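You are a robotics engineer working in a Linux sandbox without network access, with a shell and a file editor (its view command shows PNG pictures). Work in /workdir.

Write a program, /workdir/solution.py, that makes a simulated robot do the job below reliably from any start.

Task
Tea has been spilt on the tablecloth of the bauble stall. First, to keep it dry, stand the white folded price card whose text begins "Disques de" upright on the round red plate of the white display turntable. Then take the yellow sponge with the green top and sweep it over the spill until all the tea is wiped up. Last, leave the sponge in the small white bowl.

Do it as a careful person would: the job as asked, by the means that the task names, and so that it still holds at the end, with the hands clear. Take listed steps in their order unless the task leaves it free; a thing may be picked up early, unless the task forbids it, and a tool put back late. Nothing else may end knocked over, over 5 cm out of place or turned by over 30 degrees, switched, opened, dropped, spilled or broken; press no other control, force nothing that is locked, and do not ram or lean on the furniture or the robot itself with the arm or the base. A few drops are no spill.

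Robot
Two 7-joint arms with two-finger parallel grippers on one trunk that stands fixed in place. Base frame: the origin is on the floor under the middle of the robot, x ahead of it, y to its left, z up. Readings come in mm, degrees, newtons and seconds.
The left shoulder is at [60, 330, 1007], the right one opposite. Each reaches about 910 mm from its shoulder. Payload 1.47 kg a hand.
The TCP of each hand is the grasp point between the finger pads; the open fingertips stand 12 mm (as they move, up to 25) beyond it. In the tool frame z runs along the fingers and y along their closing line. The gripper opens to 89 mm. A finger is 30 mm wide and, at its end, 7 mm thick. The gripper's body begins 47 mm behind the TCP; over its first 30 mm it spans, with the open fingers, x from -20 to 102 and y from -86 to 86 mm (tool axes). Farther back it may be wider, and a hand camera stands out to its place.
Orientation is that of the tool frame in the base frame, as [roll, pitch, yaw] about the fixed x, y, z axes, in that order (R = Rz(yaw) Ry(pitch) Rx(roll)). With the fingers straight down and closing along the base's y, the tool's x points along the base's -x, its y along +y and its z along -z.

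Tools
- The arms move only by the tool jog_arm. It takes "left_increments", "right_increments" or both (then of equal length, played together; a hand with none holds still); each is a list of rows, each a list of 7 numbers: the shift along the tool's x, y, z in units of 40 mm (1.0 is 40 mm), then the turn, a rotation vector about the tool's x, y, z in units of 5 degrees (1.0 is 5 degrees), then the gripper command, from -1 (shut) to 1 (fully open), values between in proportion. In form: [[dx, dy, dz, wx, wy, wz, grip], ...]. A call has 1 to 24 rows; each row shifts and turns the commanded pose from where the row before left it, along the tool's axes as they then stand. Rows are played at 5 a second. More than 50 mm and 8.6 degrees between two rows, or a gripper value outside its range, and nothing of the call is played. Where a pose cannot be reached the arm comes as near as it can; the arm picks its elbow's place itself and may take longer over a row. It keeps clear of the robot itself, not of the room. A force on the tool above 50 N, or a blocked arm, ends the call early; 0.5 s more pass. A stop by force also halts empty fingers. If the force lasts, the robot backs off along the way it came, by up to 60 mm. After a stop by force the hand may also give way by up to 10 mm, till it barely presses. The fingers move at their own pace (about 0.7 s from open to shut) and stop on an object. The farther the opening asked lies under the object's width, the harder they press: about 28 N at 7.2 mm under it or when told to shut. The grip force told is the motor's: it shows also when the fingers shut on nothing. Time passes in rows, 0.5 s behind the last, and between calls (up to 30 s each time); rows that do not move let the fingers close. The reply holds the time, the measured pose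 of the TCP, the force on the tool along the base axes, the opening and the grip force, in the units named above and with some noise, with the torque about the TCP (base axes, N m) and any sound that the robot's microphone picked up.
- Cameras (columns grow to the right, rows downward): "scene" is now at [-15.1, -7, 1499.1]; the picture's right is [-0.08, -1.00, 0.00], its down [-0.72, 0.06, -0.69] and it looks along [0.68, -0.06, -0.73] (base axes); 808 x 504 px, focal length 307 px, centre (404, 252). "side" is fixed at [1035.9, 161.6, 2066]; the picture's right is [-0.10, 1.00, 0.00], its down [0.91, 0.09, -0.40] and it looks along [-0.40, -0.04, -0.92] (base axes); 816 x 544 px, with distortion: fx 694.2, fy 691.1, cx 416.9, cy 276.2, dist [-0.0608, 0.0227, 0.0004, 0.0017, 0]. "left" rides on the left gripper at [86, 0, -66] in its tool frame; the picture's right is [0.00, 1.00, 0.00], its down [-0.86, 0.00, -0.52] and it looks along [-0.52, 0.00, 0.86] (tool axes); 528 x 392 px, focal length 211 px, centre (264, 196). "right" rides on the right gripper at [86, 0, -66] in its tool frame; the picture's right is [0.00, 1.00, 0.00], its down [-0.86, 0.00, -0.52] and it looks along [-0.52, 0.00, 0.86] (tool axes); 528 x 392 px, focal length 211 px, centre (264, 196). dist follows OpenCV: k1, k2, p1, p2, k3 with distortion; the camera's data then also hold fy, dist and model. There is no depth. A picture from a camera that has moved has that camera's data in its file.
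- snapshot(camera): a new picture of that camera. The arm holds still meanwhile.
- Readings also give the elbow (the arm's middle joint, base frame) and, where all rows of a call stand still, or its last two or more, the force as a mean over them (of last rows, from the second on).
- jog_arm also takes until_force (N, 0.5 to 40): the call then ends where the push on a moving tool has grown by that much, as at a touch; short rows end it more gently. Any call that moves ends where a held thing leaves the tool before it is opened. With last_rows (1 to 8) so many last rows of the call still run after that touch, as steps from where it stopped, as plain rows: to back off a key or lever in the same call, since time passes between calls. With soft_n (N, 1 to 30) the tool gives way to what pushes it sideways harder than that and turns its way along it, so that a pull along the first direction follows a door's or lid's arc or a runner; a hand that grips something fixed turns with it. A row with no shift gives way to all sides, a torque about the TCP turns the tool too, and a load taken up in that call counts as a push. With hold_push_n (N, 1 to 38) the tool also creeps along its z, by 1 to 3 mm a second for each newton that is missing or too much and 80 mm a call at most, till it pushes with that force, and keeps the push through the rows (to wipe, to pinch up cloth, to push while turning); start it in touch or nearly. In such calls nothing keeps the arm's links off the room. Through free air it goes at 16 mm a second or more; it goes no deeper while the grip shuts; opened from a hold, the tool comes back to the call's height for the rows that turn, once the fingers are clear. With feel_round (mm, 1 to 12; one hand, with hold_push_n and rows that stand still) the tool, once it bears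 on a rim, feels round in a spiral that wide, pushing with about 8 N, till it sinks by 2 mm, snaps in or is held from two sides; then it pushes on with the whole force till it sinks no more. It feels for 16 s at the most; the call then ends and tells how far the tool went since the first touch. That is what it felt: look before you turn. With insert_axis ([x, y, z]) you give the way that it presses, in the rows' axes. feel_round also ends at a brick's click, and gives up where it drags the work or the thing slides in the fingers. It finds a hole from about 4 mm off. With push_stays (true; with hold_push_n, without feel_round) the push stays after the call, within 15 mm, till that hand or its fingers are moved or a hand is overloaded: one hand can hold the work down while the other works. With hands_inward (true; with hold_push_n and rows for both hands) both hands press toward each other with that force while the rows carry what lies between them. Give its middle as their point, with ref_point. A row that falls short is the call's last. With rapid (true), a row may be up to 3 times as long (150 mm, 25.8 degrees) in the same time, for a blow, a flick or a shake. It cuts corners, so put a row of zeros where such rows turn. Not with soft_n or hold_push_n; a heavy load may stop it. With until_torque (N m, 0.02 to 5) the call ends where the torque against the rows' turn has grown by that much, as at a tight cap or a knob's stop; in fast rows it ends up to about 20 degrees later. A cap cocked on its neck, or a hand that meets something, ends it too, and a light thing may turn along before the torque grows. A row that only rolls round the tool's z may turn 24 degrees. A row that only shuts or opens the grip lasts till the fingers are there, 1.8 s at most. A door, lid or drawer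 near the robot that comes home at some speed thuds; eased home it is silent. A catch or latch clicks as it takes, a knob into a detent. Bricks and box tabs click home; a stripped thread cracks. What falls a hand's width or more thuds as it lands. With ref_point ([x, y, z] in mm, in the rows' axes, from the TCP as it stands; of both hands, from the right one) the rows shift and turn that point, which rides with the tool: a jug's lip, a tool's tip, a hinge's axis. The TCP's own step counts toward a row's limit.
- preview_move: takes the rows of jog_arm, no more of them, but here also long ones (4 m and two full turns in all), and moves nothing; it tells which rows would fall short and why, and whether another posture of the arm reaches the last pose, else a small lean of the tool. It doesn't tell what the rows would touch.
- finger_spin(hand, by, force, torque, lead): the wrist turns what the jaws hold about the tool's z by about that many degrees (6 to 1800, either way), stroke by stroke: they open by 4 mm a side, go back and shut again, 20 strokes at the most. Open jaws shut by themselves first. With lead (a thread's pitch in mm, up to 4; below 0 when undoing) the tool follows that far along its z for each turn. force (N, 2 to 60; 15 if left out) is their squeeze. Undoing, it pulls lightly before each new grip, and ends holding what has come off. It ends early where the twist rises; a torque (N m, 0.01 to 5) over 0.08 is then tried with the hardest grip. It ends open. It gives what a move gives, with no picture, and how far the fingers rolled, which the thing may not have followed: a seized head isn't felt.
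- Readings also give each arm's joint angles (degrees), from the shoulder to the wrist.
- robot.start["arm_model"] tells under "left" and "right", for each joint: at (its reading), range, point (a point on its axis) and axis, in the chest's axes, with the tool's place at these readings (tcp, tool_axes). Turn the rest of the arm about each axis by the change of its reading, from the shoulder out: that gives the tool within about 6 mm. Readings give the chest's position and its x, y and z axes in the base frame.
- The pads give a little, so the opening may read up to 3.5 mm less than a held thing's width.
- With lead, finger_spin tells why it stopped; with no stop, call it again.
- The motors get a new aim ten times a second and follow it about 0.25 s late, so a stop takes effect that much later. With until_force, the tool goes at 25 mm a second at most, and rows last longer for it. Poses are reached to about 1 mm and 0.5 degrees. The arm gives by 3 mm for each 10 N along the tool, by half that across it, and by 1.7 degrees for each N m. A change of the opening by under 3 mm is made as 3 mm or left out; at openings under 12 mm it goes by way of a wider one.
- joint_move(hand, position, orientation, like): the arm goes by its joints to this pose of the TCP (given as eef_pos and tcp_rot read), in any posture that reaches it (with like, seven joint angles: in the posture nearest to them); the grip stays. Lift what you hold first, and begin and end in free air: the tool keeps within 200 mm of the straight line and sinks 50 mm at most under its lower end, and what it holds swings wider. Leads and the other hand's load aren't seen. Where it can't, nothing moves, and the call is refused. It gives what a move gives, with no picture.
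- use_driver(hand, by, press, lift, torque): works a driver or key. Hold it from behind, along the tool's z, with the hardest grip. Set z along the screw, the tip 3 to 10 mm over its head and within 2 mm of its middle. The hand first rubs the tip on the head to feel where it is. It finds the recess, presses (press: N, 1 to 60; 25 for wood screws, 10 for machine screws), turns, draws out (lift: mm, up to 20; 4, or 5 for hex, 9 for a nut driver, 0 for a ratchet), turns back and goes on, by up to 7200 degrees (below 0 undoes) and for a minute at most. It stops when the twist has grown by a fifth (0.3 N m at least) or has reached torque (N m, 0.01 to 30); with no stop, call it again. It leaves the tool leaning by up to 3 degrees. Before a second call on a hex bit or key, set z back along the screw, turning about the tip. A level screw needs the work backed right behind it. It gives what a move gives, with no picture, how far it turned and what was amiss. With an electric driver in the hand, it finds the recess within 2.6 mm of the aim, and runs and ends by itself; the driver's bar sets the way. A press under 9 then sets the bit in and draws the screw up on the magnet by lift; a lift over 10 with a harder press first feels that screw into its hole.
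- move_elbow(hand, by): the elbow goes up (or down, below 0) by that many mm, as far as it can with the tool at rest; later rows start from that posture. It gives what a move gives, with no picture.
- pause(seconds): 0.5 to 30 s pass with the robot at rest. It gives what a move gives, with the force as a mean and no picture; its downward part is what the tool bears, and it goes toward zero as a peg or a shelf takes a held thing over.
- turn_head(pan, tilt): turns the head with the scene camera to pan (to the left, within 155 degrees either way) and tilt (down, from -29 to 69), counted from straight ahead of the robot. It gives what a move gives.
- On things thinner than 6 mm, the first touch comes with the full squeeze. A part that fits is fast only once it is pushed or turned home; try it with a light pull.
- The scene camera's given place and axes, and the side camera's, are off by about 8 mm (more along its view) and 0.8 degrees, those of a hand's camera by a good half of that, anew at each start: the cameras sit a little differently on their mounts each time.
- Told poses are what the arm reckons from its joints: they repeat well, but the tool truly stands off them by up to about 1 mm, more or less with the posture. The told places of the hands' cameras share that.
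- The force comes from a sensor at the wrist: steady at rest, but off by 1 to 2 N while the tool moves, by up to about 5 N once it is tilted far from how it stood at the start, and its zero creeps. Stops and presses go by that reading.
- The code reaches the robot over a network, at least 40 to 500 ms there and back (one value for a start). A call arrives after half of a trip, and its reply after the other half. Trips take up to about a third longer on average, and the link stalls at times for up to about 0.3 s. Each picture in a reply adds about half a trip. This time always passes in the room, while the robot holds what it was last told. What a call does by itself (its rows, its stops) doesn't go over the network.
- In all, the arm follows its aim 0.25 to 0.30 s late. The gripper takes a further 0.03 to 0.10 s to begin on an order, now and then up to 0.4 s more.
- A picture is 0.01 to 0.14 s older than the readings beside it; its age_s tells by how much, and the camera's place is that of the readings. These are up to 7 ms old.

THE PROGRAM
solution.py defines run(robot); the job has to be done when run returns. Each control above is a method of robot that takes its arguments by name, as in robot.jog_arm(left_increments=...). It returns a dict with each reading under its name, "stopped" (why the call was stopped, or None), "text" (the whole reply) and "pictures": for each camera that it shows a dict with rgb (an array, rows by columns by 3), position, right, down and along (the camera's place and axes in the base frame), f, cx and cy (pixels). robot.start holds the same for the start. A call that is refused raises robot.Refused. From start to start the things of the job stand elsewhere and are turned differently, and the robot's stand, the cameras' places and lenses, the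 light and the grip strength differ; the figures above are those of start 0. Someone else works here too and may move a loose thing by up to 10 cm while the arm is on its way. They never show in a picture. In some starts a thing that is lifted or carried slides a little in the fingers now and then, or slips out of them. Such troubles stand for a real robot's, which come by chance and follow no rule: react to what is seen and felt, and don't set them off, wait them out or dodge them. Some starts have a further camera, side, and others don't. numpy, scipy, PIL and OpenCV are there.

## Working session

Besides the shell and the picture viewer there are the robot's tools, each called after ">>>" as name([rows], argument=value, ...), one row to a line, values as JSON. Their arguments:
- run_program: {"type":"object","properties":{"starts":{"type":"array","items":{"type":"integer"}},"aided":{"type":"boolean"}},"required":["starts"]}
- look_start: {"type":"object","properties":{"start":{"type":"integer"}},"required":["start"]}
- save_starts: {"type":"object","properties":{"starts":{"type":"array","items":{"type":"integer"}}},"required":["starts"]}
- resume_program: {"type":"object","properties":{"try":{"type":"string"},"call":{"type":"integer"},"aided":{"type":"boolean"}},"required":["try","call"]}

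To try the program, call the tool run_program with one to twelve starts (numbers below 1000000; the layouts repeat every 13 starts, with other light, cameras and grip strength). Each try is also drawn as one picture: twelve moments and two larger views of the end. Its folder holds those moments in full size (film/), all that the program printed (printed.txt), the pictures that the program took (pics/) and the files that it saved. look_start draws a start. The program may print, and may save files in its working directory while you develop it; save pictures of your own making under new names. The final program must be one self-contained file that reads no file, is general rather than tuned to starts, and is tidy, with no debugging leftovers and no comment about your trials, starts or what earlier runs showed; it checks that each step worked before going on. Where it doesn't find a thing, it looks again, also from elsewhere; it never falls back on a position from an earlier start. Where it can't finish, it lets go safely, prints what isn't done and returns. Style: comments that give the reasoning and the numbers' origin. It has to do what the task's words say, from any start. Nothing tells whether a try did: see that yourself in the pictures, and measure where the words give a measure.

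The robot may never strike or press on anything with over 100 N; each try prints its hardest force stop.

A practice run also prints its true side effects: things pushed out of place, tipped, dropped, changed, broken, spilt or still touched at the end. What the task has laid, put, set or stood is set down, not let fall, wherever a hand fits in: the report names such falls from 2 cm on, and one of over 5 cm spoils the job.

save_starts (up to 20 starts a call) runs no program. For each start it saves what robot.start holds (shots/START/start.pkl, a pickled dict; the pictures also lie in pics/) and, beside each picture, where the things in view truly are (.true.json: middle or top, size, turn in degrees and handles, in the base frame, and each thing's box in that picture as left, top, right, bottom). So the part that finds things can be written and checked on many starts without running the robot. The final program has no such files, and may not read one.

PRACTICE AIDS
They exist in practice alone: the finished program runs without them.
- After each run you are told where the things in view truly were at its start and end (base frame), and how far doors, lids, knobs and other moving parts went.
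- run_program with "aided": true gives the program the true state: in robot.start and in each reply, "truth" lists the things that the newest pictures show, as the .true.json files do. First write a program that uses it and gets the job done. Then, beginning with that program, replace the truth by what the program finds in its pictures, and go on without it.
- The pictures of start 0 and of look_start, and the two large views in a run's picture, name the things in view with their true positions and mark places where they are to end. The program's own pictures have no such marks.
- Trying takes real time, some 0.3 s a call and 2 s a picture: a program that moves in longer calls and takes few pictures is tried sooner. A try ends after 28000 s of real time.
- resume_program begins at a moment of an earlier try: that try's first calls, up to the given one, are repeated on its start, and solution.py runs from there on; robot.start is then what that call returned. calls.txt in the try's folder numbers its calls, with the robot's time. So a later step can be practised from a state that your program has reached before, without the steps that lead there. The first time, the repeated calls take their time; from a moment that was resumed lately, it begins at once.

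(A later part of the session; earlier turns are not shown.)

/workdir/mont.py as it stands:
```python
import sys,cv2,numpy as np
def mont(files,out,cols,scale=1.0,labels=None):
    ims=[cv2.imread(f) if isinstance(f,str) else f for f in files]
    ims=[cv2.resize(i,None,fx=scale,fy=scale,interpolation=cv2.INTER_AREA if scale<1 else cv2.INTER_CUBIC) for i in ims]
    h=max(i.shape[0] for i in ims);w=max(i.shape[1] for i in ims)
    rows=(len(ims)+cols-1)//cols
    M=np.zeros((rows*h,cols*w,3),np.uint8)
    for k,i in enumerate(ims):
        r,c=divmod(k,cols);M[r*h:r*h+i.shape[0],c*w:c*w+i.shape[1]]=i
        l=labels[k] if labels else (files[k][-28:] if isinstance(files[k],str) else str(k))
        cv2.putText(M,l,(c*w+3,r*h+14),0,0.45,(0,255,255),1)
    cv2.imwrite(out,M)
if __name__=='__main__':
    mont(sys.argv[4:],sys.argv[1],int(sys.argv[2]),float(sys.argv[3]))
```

View /workdir/view/m1.png

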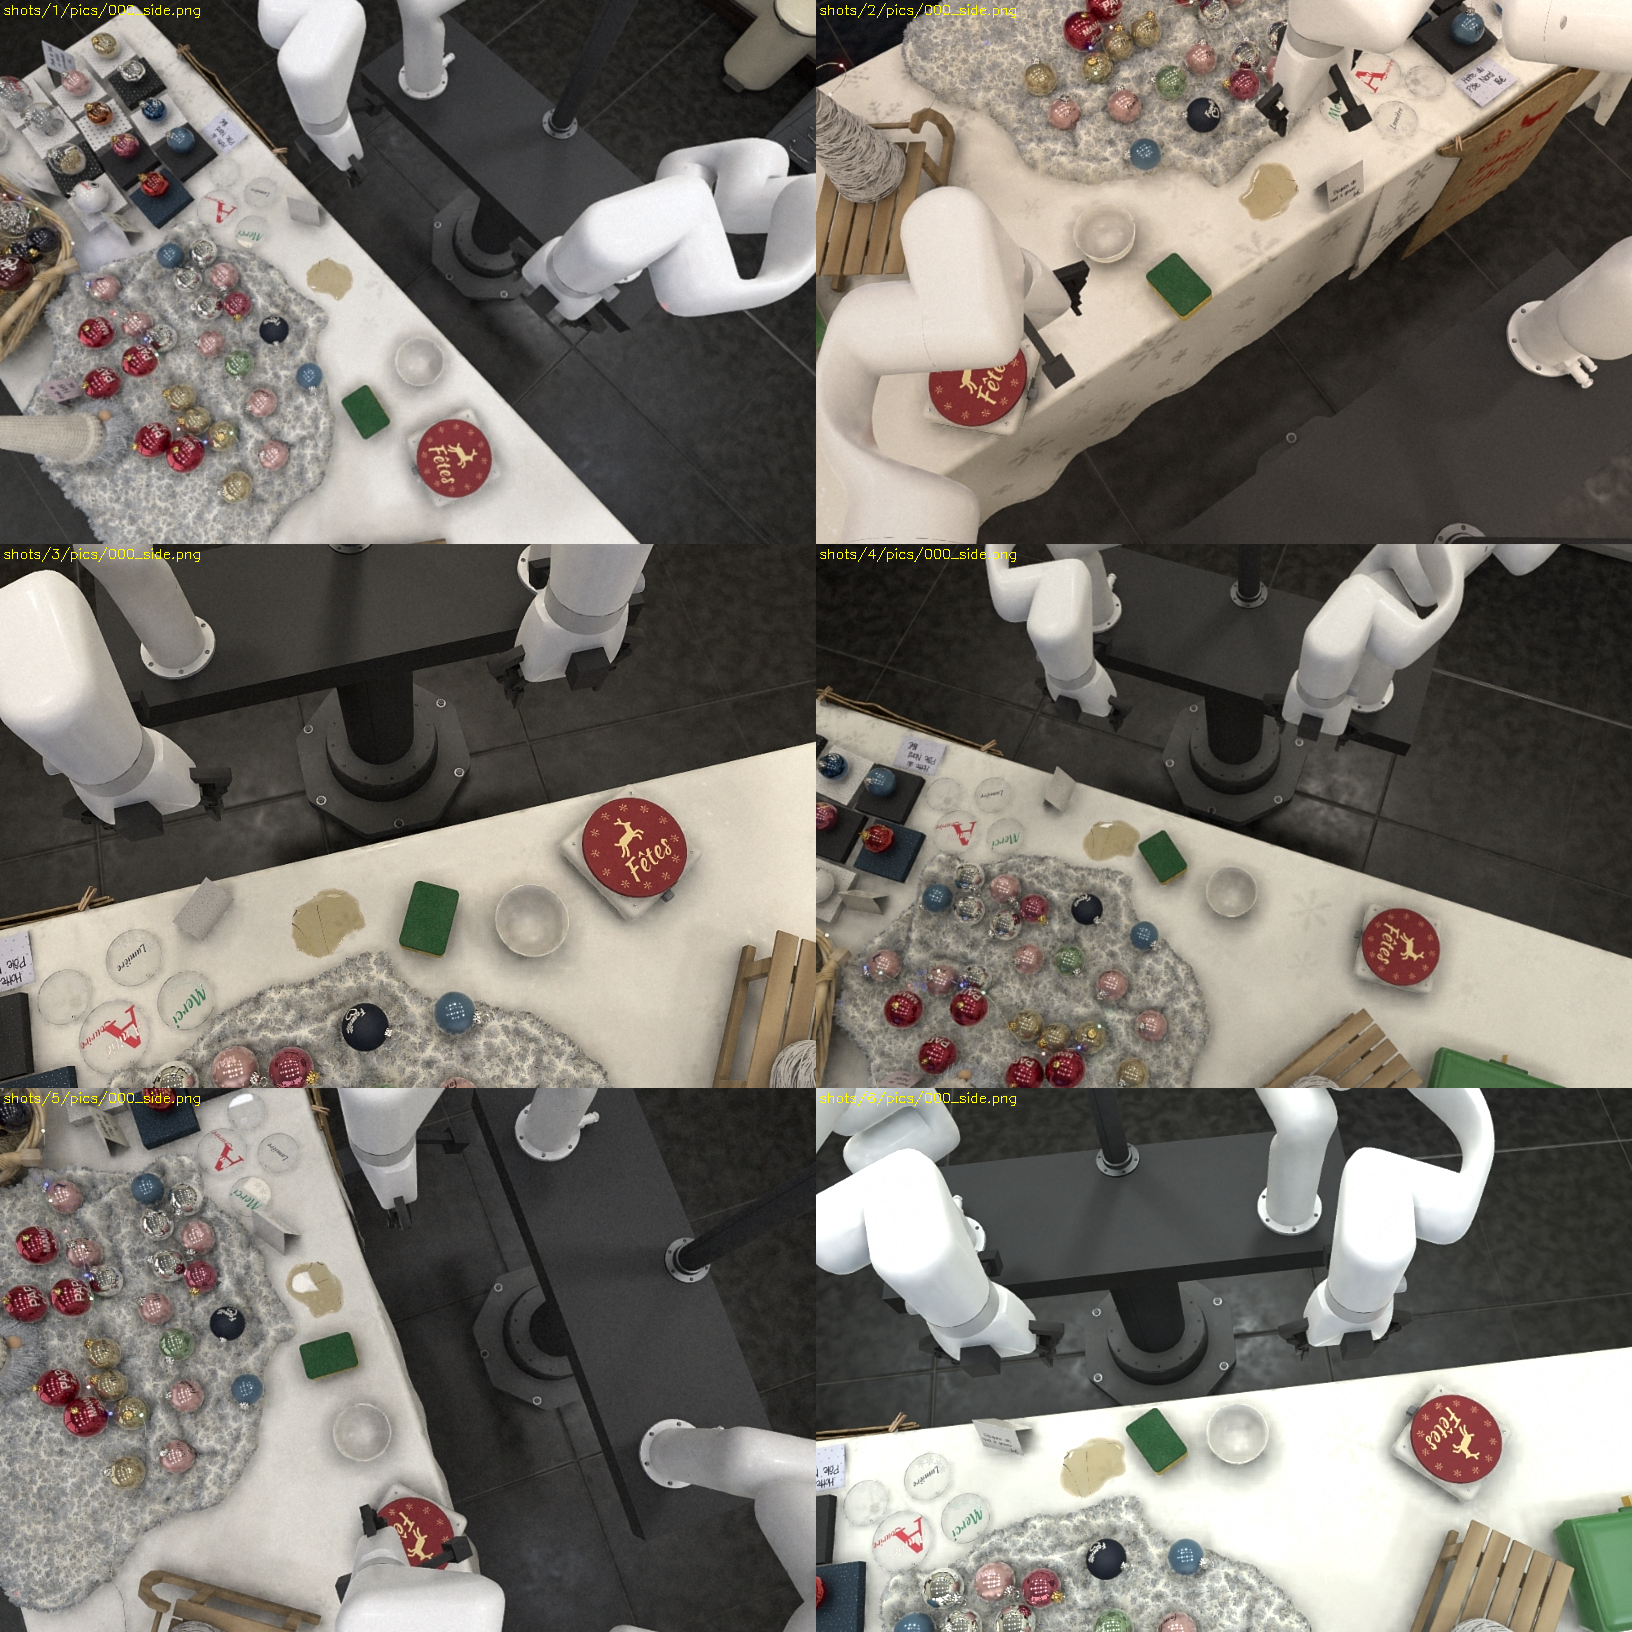

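View /workdir/view/m2.png

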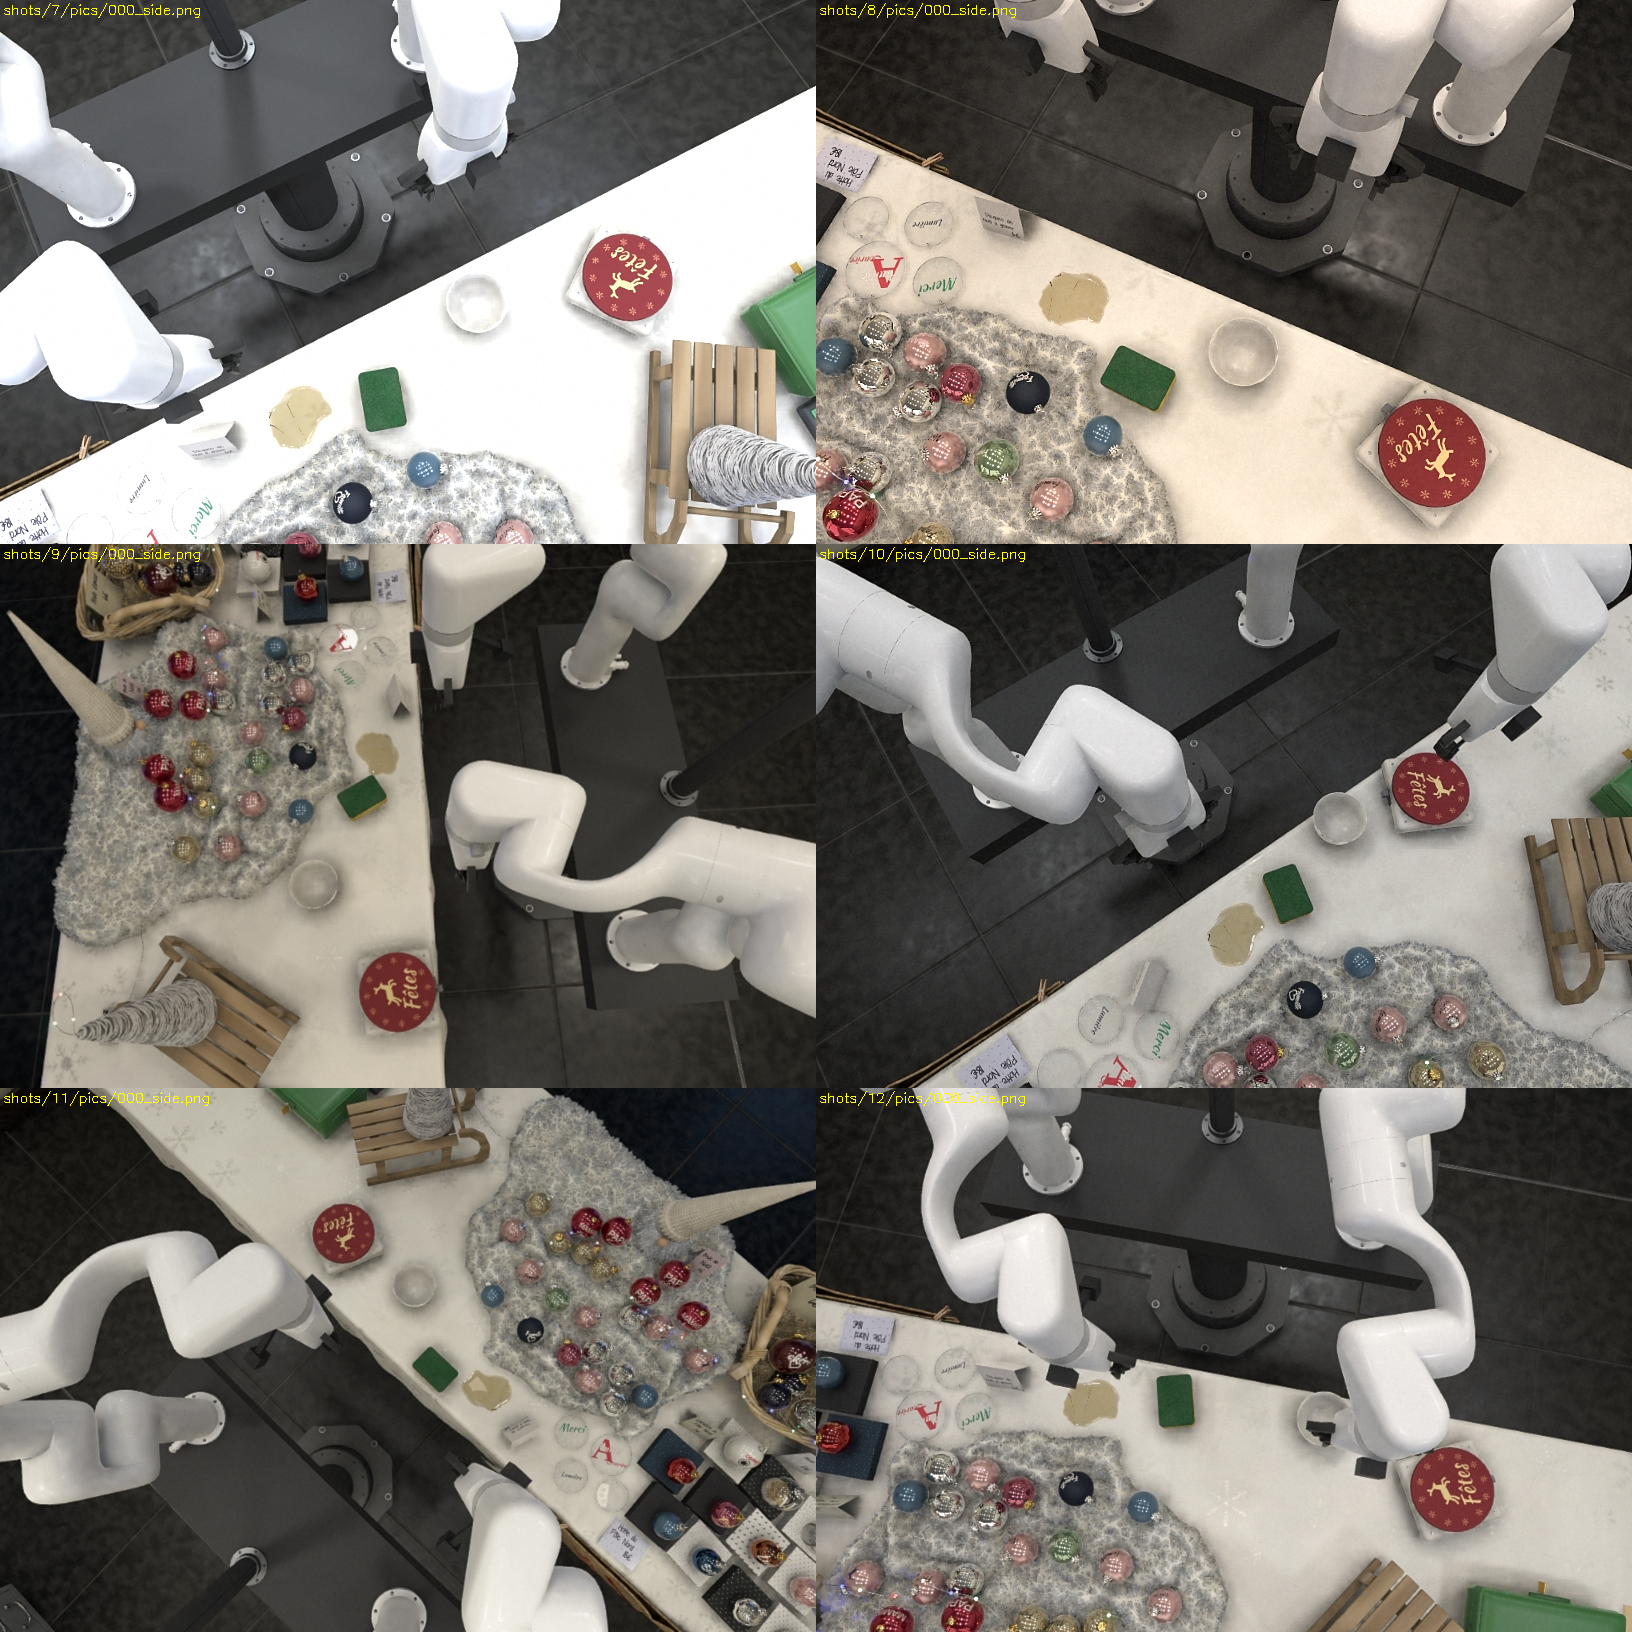

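View /workdir/view/m3.png

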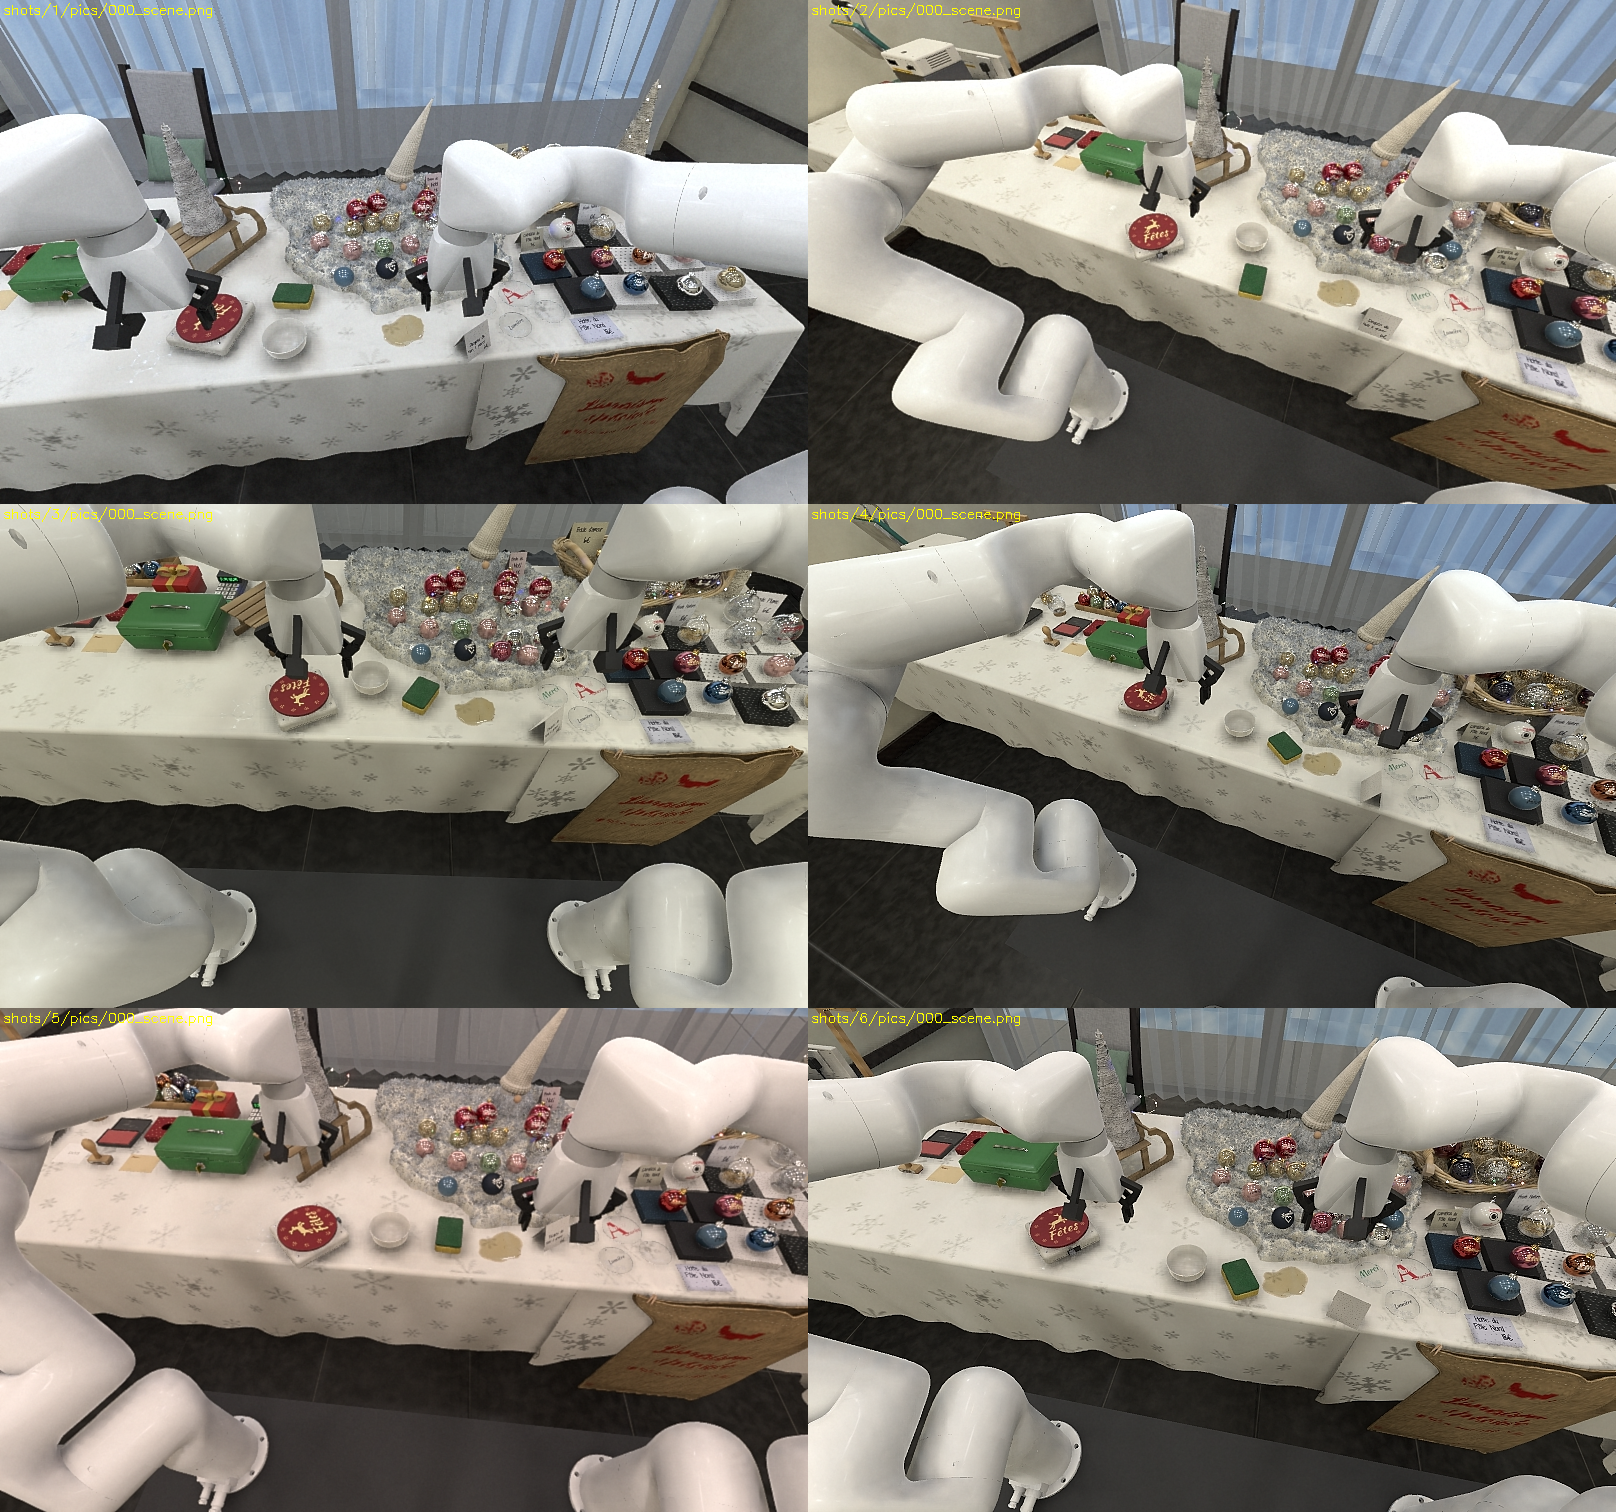

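```bash
cd /workdir; cat > lib0.py <<'E'
import numpy as np, cv2, pickle
from scipy.spatial.transform import Rotation as Rot
DOWN=np.diag([-1.,1,-1])
def Rz(d): return Rot.from_euler('z',d,degrees=True).as_matrix()
def Ry(d): return Rot.from_euler('y',d,degrees=True).as_matrix()
def Rx(d): return Rot.from_euler('x',d,degrees=True).as_matrix()
def tool(yaw,lean=0,roll=0): return Rz(yaw)@Ry(-lean)@Rx(roll)@DOWN
class Bot:
    def __init__(s,robot):
        s.r=robot; s.last=robot.start; s.n=0
        s.grip={h:(1. if robot.start[h+'_opening']>85 else robot.start[h+'_opening']/44.5-1) for h in('left','right')}
        s.truth={}
        s.note(robot.start)
    def note(s,r):
        for t in (r.get('truth') or []):
            if isinstance(t,dict): s.truth[t['name']]=t
        if 'left_eef_pos' in r: s.last=r
    def pose(s,h):
        return np.array(s.last[h+'_eef_pos']),Rot.from_euler('xyz',s.last[h+'_tcp_rot'],degrees=True).as_matrix()
    def rows(s,h,p,R,grip,step=40,turn=8):
        p0,R0=s.pose(h)
        rv=Rot.from_matrix(R0.T@R).as_rotvec()
        n=int(max(1,np.ceil(np.linalg.norm(p-p0)/step),np.ceil(np.degrees(np.linalg.norm(rv))/turn)))
        out=[];Rc=R0
        for i in range(n):
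            out.append(list(Rc.T@(p-p0)/n/40)+list(np.degrees(rv)/n/5)+[grip])
            Rc=Rc@Rot.from_rotvec(rv/n).as_matrix()
        return [[float(x) for x in r] for r in out]
    def move(s,h,p=None,R=None,opening=None,step=40,turn=8,hold=0,**kw):
        p0,R0=s.pose(h)
        p=p0 if p is None else np.array(p,float); R=R0 if R is None else R
        if opening is not None: s.grip[h]=float(np.clip(opening/44.5-1,-1,1))
        rows=s.rows(h,p,R,s.grip[h],step,turn)+[[0.]*6+[s.grip[h]]]*hold
        for i in range(0,len(rows),24):
            r=s.r.jog_arm(**{h+'_increments':rows[i:i+24]},**kw); s.note(r)
            if r['stopped']: break
        s.say(h,r,p)
        return r
    def say(s,h,r,p=None):
        print(f"t{r['t']} {h} want {None if p is None else np.round(p,1)} got {r[h+'_eef_pos']} rot {r[h+'_tcp_rot']} F {r[h+'_force']} op {r[h+'_opening']} gf {r[h+'_grasp_force']} q {r[h+'_joint angles']} stop {r['stopped']} pics {list(r.get('pictures',{}))}")
    def snap(s,cam,name=None):
        r=s.r.snapshot(camera=cam); s.note(r)
        s.n+=1
        return r['pictures'][cam]
E
cat > exp.py <<'E'
def run(robot):
    b=Bot(robot)
    print(robot.start['truth'])
    c=b.truth['christmas disc price card']; C=np.array(c['centre']); yaw=(c['yaw']+180)%180-180
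    print(yaw)
    r=b.move('right',[C[0]-60,C[1],980],tool(-10)); print(r['text']); print(r.keys())
    r=robot.snapshot(camera='right'); print(r['text'],r.keys())
    r=robot.preview_move(right_increments=[[0,20,0,0,0,0,1]]); print(r)
    b.move('right',[C[0],C[1],900],tool(yaw)); b.snap('right')
    b.move('right',[C[0],C[1],850],tool(yaw),opening=60); b.snap('right')
    b.move('right',[C[0],C[1],812],tool(yaw),step=15); b.snap('right')
    for o in (30,24,20,16,12,8,4,0):
        b.move('right',opening=o,hold=2); b.snap('right'); print(b.truth['christmas disc price card'])
    b.move('right',[C[0],C[1],860],tool(yaw),step=15); b.snap('right'); b.snap('side');print(b.truth['christmas disc price card'])
    b.move('right',[C[0],C[1],814],tool(yaw),step=15); b.snap('right')
    b.move('right',opening=50,hold=2); b.snap('right');print(b.truth['christmas disc price card'])
    b.move('right',[C[0],C[1],900],tool(yaw),step=15); b.snap('right');print(b.truth['christmas disc price card'])
E
cat lib0.py exp.py > solution.py
```

```text
(no output)
```

>>> run_program(starts=[1], aided=true)

```text
start 1: the program ran to its end; ended at 42 s after 34 calls; force stops 0; side effects: card left broken; sponge was laid on the spill, not wiped over it; picture: runs/002_start1/film.png
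truly, at the start (base frame, mm): christmas disc price card middle [516.0, -231.0, 787.0], turned -59.0 degrees; turntable top [638.0, 385.0, 796.0], turned 72.0 degrees; sponge middle [710.0, 200.0, 766.0]; weighing bowl middle [560.0, 200.0, 774.0], turned -90.0 degrees; acrylic disc middle [567.0, -353.0, 751.0], turned -60.0 degrees; acrylic disc middle [644.0, -287.0, 751.0], turned -52.0 degrees; bauble middle [741.0, -47.0, 814.0], turned -27.0 degrees; wooden peg middle [463.0, -413.0, 746.0], turned -90.0 degrees; bauble middle [753.0, -223.0, 790.0], turned -33.0 degrees; bauble cap middle [757.0, -15.0, 823.0], turned -27.0 degrees; bauble cap middle [773.0, -193.0, 797.0], turned -33.0 degrees; bauble middle [770.0, -153.0, 787.0], turned -32.0 degrees; bauble cap middle [788.0, -123.0, 794.0], turned -32.0 degrees; turntable plate middle [638.0, 385.0, 792.0], turned to 0.0 degrees (shut 0.0, open 360.0); bauble middle [754.0, -303.0, 789.0], turned -36.0 degrees; bauble cap middle [776.0, -273.0, 795.0], turned -36.0 degrees
truly, at the end (base frame, mm): christmas disc price card middle [517.0, -233.0, 787.0], turned -59.0 degrees; turntable top [638.0, 385.0, 796.0], turned 72.0 degrees; sponge middle [710.0, 200.0, 766.0]; weighing bowl middle [560.0, 200.0, 774.0], turned -90.0 degrees; acrylic disc middle [567.0, -353.0, 751.0], turned -60.0 degrees; acrylic disc middle [644.0, -287.0, 751.0], turned -52.0 degrees; wooden peg middle [463.0, -413.0, 746.0], turned -90.0 degrees; bauble middle [753.0, -223.0, 790.0], turned -33.0 degrees; acrylic disc middle [669.0, -391.0, 751.0], turned -62.0 degrees; bauble middle [754.0, -303.0, 789.0], turned -36.0 degrees; bauble cap middle [773.0, -193.0, 797.0], turned -33.0 degrees; bauble cap middle [776.0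, -273.0, 795.0], turned -36.0 degrees; acrylic disc middle [600.0, -456.0, 751.0], turned -70.0 degrees; bauble middle [770.0, -153.0, 787.0], turned -32.0 degrees; bauble middle [741.0, -47.0, 814.0], turned -27.0 degrees; bauble cap middle [811.0, -284.0, 831.0], turned -41.0 degrees
truly, parts that move: turntable plate turns from 0 (shut) to 360 (open) degrees: 0 at the start, 0 to 0 on the way, 0 at the end
2.9 q [65.0, 22.1, -53.5, 127.5, 26.7, 42.2, -127.4] stop None pics []
{'name': 'christmas disc price card', 'centre': [517.0, -231.0, 788.0], 'size': [74.0, 51.0, 74.0], 'yaw': -59.0, 'tilt': 0, 'foot_top_z': [751.0, 825.0]}
t24.9 right want [ 515.7 -230.   812.6] got [515.7, -230.0, 812.6] rot [-179.9, 0.0, 120.6] F [0.0, -0.2, 0.1] op 15.7 gf 27.3 q [65.0, 22.1, -53.5, 127.5, 26.7, 42.2, -127.4] stop None pics []
{'name': 'christmas disc price card', 'centre': [517.0, -231.0, 788.0], 'size': [74.0, 51.0, 74.0], 'yaw': -59.0, 'tilt': 0, 'foot_top_z': [751.0, 825.0]}
t27.4 right want [ 515.7 -230.   812.6] got [515.7, -230.0, 812.6] rot [-179.9, 0.0, 120.6] F [0.0, 0.1, 0.1] op 15.7 gf 27.6 q [65.0, 22.1, -53.5, 127.5, 26.7, 42.2, -127.4] stop None pics []
{'name': 'christmas disc price card', 'centre': [517.0, -231.0, 788.0], 'size': [74.0, 51.0, 74.0], 'yaw': -59.0, 'tilt': 0, 'foot_top_z': [751.0, 825.0]}
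t29.6 right want [ 515.7 -230.   812.6] got [515.7, -230.0, 812.6] rot [-179.9, 0.0, 120.6] F [0.0, -0.2, 0.0] op 16.0 gf 28.0 q [65.0, 22.1, -53.5, 127.5, 26.7, 42.2, -127.4] stop None pics []
{'name': 'christmas disc price card', 'centre': [517.0, -231.0, 788.0], 'size': [74.0, 51.0, 74.0], 'yaw': -59.0, 'tilt': 0, 'foot_top_z': [751.0, 825.0]}
t32.0 right want [ 516. -231.  860.] got [515.3, -230.6, 860.0] rot [179.9, 0.1, 121.1] F [0.1, -0.1, -0.1] op 15.7 gf 28.0 q [70.0, 14.5, -59.3, 126.3, 16.9, 47.3, -121.2] stop None pics []
{'name': 'christmas disc price card', 'centre': [517.0, -232.0, 835.0], 'size': [74.0, 51.0, 74.0], 'yaw': -59.0, 'tilt': 0, 'foot_top_z': [798.0, 872.0]}
t35.3 right want [ 516. -231.  814.] got [515.6, -232.7, 812.9] rot [-179.9, 0.1, 121.1] F [0.0, 0.0, 0.2] op 15.7 gf 27.3 q [64.8, 21.9, -53.6, 127.5, 26.4, 42.2, -128.0] stop None pics []
t37.9 right want [ 515.6 -232.7  812.9] got [515.8, -232.6, 813.2] rot [-179.9, 0.1, 121.1] F [0.0, -0.1, 0.3] op 49.6 gf 0.1 q [64.8, 21.9, -53.6, 127.5, 26.4, 42.3, -127.9] stop None pics []
{'name': 'christmas disc price card', 'centre': [517.0, -233.0, 787.0], 'size': [74.0, 51.0, 74.0], 'yaw': -59.0, 'tilt': 0, 'foot_top_z': [750.0, 824.0]}
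t40.7 right want [ 516. -231.  900.] got [516.3, -230.0, 900.5] rot [180.0, 0.1, 120.7] F [-0.1, -0.1, 0.1] op 49.6 gf 0.1 q [75.1, 9.0, -64.4, 123.6, 10.1, 52.9, -115.9] stop None pics []
{'name': 'christmas disc price card', 'centre': [517.0, -233.0, 787.0], 'size': [74.0, 51.0, 74.0], 'yaw': -59.0, 'tilt': 0, 'foot_top_z': [750.0, 824.0]}
```

```bash
cd /workdir; ls runs/002_start1 runs/002_start1/*/; cut -c1-420 runs/002_start1/printed.txt | head -90; cat runs/002_start1/calls.txt | cut -c1-200 | head
```

```text
runs/002_start1:
calls.txt
film
film.png
pics
printed.txt
solution.py

runs/002_start1/film/:
00_0s.png
01_5s.png
02_5s.png
03_12s.png
04_18s.png
05_23s.png
06_23s.png
07_28s.png
08_33s.png
09_38s.png
10_38s.png
11_42s.png

runs/002_start1/pics/:
000_left.json
000_left.png
000_right.json
000_right.png
000_scene.json
000_scene.png
000_side.json
000_side.png
002_right.json
002_right.png
006_right.json
006_right.png
008_right.json
008_right.png
010_right.json
010_right.png
013_right.json
013_right.png
015_right.json
015_right.png
018_right.json
018_right.png
020_right.json
020_right.png
023_right.json
023_right.png
025_right.json
025_right.png
027_right.json
027_right.png
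030_right.json
030_right.png
032_right.json
032_right.png
033_side.json
033_side.png
036_right.json
036_right.png
038_right.json
038_right.png
041_right.json
041_right.png
[{'name': 'christmas disc price card', 'centre': [516.0, -231.0, 787.0], 'size': [74.0, 51.0, 74.0], 'yaw': -59.0, 'tilt': 0, 'foot_top_z': [750.0, 824.0]}, {'name': 'turntable', 'top': [638.0, 385.0, 796.0], 'size': [110.0, 110.0], 'yaw': 72.0}, {'name': 'sponge', 'centre': [710.0, 200.0, 766.0], 'corners': [[747.0, 239.0, 753.0], [688.0, 249.0, 753.0], [673.0, 160.0, 779.0], [732.0, 151.0, 753.0]], 'top_z': 782.0},
-59.0
t1.4 right want [ 456. -231.  980.] got [456.2, -230.7, 979.9] rot [-179.9, -0.1, 170.2] F [-0.1, -0.1, 0.1] op 89.0 gf 0.0 q [75.2, -22.1, -54.6, 126.9, -19.4, 67.7, -139.8] stop None pics []
t: 1.4
left_eef_pos: [373.0, 273.4, 1086.0]
left_tcp_rot: [180.0, 0.0, 179.9]
left_force: [-0.1, 0.0, 0.0]
left_wrist_torque: [0.01, -0.01, -0.01]
left_opening: 89.0
left_grasp_force: 0.0
left_joint angles: [63.0, -41.4, -35.1, 124.7, -22.3, 91.0, -145.3]
left_elbow: [13.0, 487.0, 1255.1]
right_eef_pos: [456.2, -230.7, 979.9]
right_tcp_rot: [-179.9, -0.1, 170.2]
right_force: [-0.1, -0.1, 0.1]
right_wrist_torque: [0.02, -0.02, -0.01]
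right_opening: 89.0
right_grasp_force: 0.0
right_joint angles: [75.2, -22.1, -54.6, 126.9, -19.4, 67.7, -139.8]
right_elbow: [80.0, -419.9, 1290.1]
right joints allow a turn about the tool's z of: [330.0, -70.0]
chest position: [0.0, -0.0, 1007.2]
chest axes: [[1.0, 0.0, 0.0], [0.0, 1.0, 0.0], [0.0, 0.0, 1.0]]
head pan, tilt: [-6.0, 40.4]
dict_keys(['stopped', 'text', 't', 'left_eef_pos', 'left_tcp_rot', 'left_force', 'left_wrist_torque', 'left_opening', 'left_grasp_force', 'left_joint angles', 'left_elbow', 'right_eef_pos', 'right_tcp_rot', 'right_force', 'right_wrist_torque', 'right_opening', 'right_grasp_force', 'right_joint angles', 'right_elbow', "right joints allow a turn about the tool's z of", 'chest position', 'chest axes', 'head pan, tilt', 
taken dict_keys(['stopped', 'text', 'taken', 'truth', 'pictures'])
{'stopped': None, 'text': 'right hand would fall short: row 1 (row 1: the arm is stretched; short by 390.0 mm and 0.0 degrees; no clear posture reaches the last pose from here)', 'right hand would fall short': 'row 1 (row 1: the arm is stretched; short by 390.0 mm and 0.0 degrees; no clear posture reaches the last pose from here)', 'truth': [{'name': 'christmas disc price card', 'centre': [516.0, -231.0, 787.0], 'siz
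t5.0 right want [ 516. -231.  900.] got [516.2, -231.0, 900.1] rot [179.9, 0.1, 121.0] F [-0.1, -0.1, 0.0] op 89.0 gf 0.0 q [74.9, 8.9, -64.3, 123.8, 10.0, 52.7, -116.2] stop None pics []
t7.1 right want [ 516. -231.  850.] got [516.0, -231.5, 850.1] rot [-180.0, 0.1, 121.1] F [0.0, -0.3, 0.1] op 60.2 gf 0.0 q [68.7, 16.2, -58.0, 126.6, 19.0, 46.2, -122.8] stop None pics []
t9.4 right want [ 516. -231.  812.] got [515.4, -230.1, 812.1] rot [-179.9, 0.0, 120.6] F [-0.3, 0.3, -0.1] op 60.2 gf 0.0 q [65.0, 22.1, -53.4, 127.5, 26.7, 42.2, -127.5] stop None pics []
t12.0 right want [ 515.4 -230.1  812.1] got [515.6, -229.9, 812.6] rot [-179.9, 0.0, 120.6] F [0.0, -0.1, -0.1] op 30.1 gf 0.1 q [65.0, 22.1, -53.5, 127.5, 26.7, 42.2, -127.4] stop None pics []
{'name': 'christmas disc price card', 'centre': [516.0, -231.0, 787.0], 'size': [74.0, 51.0, 74.0], 'yaw': -59.0, 'tilt': 0, 'foot_top_z': [750.0, 824.0]}
t14.4 right want [ 515.6 -229.9  812.6] got [515.8, -230.0, 812.7] rot [-179.9, 0.0, 120.6] F [0.0, -0.2, 0.3] op 24.0 gf 0.4 q [65.0, 22.1, -53.5, 127.5, 26.7, 42.2, -127.4] stop None pics []
{'name': 'christmas disc price card', 'centre': [517.0, -231.0, 787.0], 'size': [74.0, 51.0, 74.0], 'yaw': -59.0, 'tilt': 0, 'foot_top_z': [750.0, 824.0]}
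t17.5 right want [ 515.8 -230.   812.7] got [515.7, -230.0, 812.7] rot [-179.9, 0.0, 120.6] F [0.0, -0.2, 0.0] op 21.8 gf 3.7 q [65.0, 22.1, -53.5, 127.5, 26.6, 42.2, -127.4] stop stopped in row 3 (right hand): the held thing left the tool; the commanded pose is now the measured one pics []
{'name': 'christmas disc price card', 'centre': [517.0, -231.0, 787.0], 'size': [74.0, 51.0, 74.0], 'yaw': -59.0, 'tilt': 0, 'foot_top_z': [750.0, 824.0]}
t20.0 right want [ 515.7 -230.   812.7] got [515.7, -230.0, 812.6] rot [-179.9, 0.0, 120.6] F [0.0, -0.2, 0.0] op 18.2 gf 6.2 q [65.0, 22.1, -53.5, 127.5, 26.7, 42.2, -127.4] stop None pics []
{'name': 'christmas disc price card', 'centre': [517.0, -231.0, 787.0], 'size': [74.0, 51.0, 74.0], 'yaw': -59.0, 'tilt': 0, 'foot_top_z': [750.0, 825.0]}
t22.5 right want [ 515.7 -230.   812.6] got [515.7, -230.0, 812.6] rot [-179.9, 0.0, 120.6] F [0.0, -0.2, 0.1] op 16.0 gf 12.9 q [65.0, 22.1, -53.5, 127.5, 26.7, 42.2, -127.4] stop None pics []
{'name': 'christmas disc price card', 'centre': [517.0, -231.0, 788.0], 'size': [74.0, 51.0, 74.0], 'yaw': -59.0, 'tilt': 0, 'foot_top_z': [751.0, 825.0]}
t24.9 right want [ 515.7 -230.   812.6] got [515.7, -230.0, 812.6] rot [-179.9, 0.0, 120.6] F [0.0, -0.2, 0.1] op 15.7 gf 27.3 q [65.0, 22.1, -53.5, 127.5, 26.7, 42.2, -127.4] stop None pics []
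{'name': 'christmas disc price card', 'centre': [517.0, -231.0, 788.0], 'size': [74.0, 51.0, 74.0], 'yaw': -59.0, 'tilt': 0, 'foot_top_z': [751.0, 825.0]}
t27.4 right want [ 515.7 -230.   812.6] got [515.7, -230.0, 812.6] rot [-179.9, 0.0, 120.6] F [0.0, 0.1, 0.1] op 15.7 gf 27.6 q [65.0, 22.1, -53.5, 127.5, 26.7, 42.2, -127.4] stop None pics []
{'name': 'christmas disc price card', 'centre': [517.0, -231.0, 788.0], 'size': [74.0, 51.0, 74.0], 'yaw': -59.0, 'tilt': 0, 'foot_top_z': [751.0, 825.0]}
t29.6 right want [ 515.7 -230.   812.6] got [515.7, -230.0, 812.6] rot [-179.9, 0.0, 120.6] F [0.0, -0.2, 0.0] op 16.0 gf 28.0 q [65.0, 22.1, -53.5, 127.5, 26.7, 42.2, -127.4] stop None pics []
{'name': 'christmas disc price card', 'centre': [517.0, -231.0, 788.0], 'size': [74.0, 51.0, 74.0], 'yaw': -59.0, 'tilt': 0, 'foot_top_z': [751.0, 825.0]}
t32.0 right want [ 516. -231.  860.] got [515.3, -230.6, 860.0] rot [179.9, 0.1, 121.1] F [0.1, -0.1, -0.1] op 15.7 gf 28.0 q [70.0, 14.5, -59.3, 126.3, 16.9, 47.3, -121.2] stop None pics []
{'name': 'christmas disc price card', 'centre': [517.0, -232.0, 835.0], 'size': [74.0, 51.0, 74.0], 'yaw': -59.0, 'tilt': 0, 'foot_top_z': [798.0, 872.0]}
t35.3 right want [ 516. -231.  814.] got [515.6, -232.7, 812.9] rot [-179.9, 0.1, 121.1] F [0.0, 0.0, 0.2] op 15.7 gf 27.3 q [64.8, 21.9, -53.6, 127.5, 26.4, 42.2, -128.0] stop None pics []
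t37.9 right want [ 515.6 -232.7  812.9] got [515.8, -232.6, 813.2] rot [-179.9, 0.1, 121.1] F [0.0, -0.1, 0.3] op 49.6 gf 0.1 q [64.8, 21.9, -53.6, 127.5, 26.4, 42.3, -127.9] stop None pics []
{'name': 'christmas disc price card', 'centre': [517.0, -233.0, 787.0], 'size': [74.0, 51.0, 74.0], 'yaw': -59.0, 'tilt': 0, 'foot_top_z': [750.0, 824.0]}
t40.7 right want [ 516. -231.  900.] got [516.3, -230.0, 900.5] rot [180.0, 0.1, 120.7] F [-0.1, -0.1, 0.1] op 49.6 gf 0.1 q [75.1, 9.0, -64.4, 123.6, 10.1, 52.9, -115.9] stop None pics []
{'name': 'christmas disc price card', 'centre': [517.0, -233.0, 787.0], 'size': [74.0, 51.0, 74.0], 'yaw': -59.0, 'tilt': 0, 'foot_top_z': [750.0, 824.0]}
1 1.4 s jog_arm
2 1.9 s snapshot
3 2.5 s preview_move
4 5.0 s jog_arm
5 5.5 s snapshot
6 7.1 s jog_arm
7 7.6 s snapshot
8 9.4 s jog_arm
9 9.8 s snapshot
10 12.0 s jog_arm
```

View /workdir/runs/002_start1/film.png

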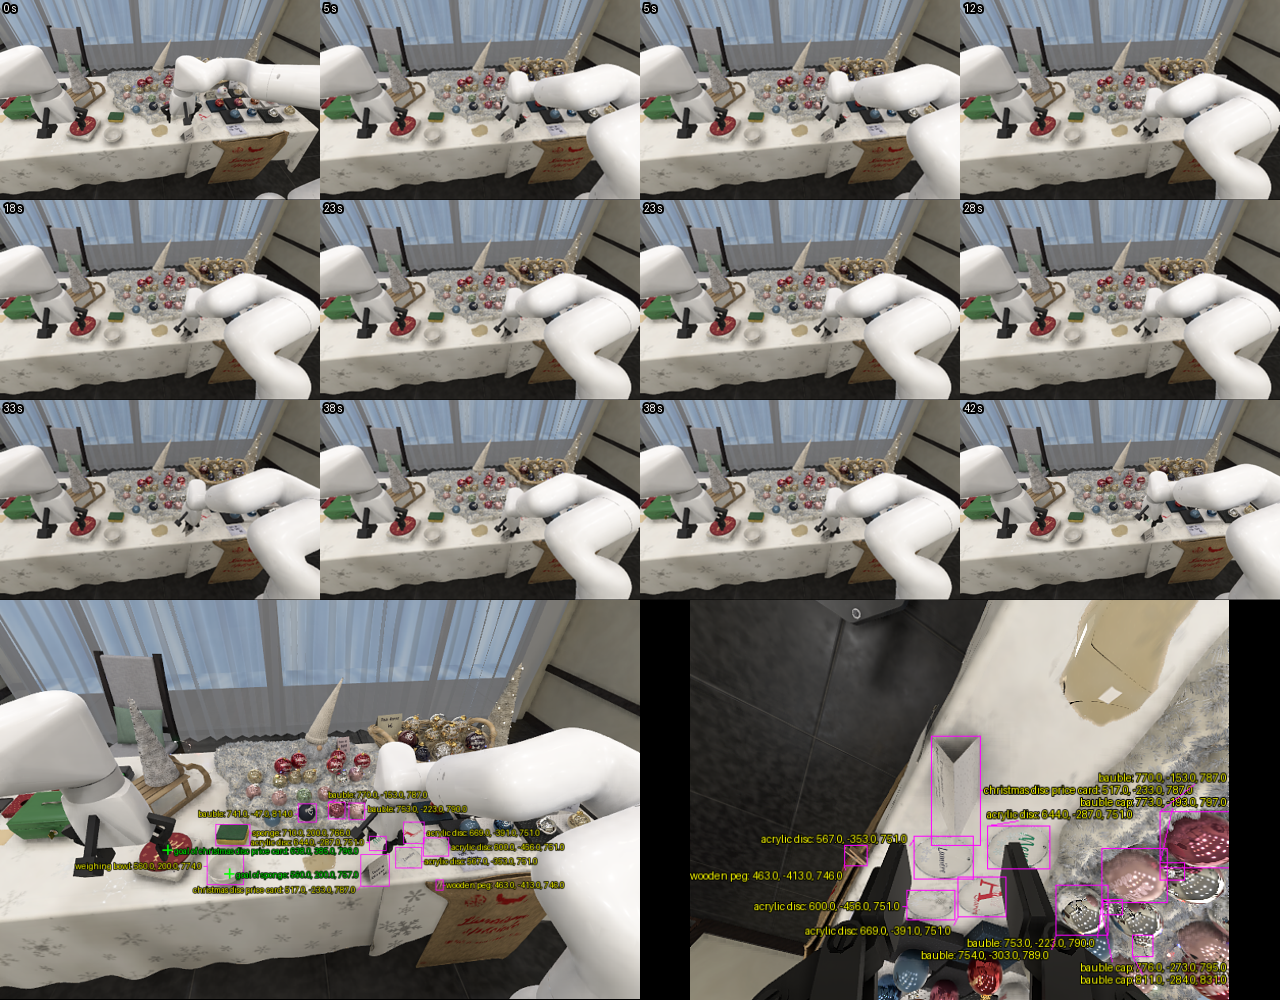

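```bash
cd /workdir; python3 mont.py view/m1.png 3 1 runs/002_start1/pics/{002,006,008,010,015,018,020,023,025,032,038,041}_right.png
```

```text
(no output)
```

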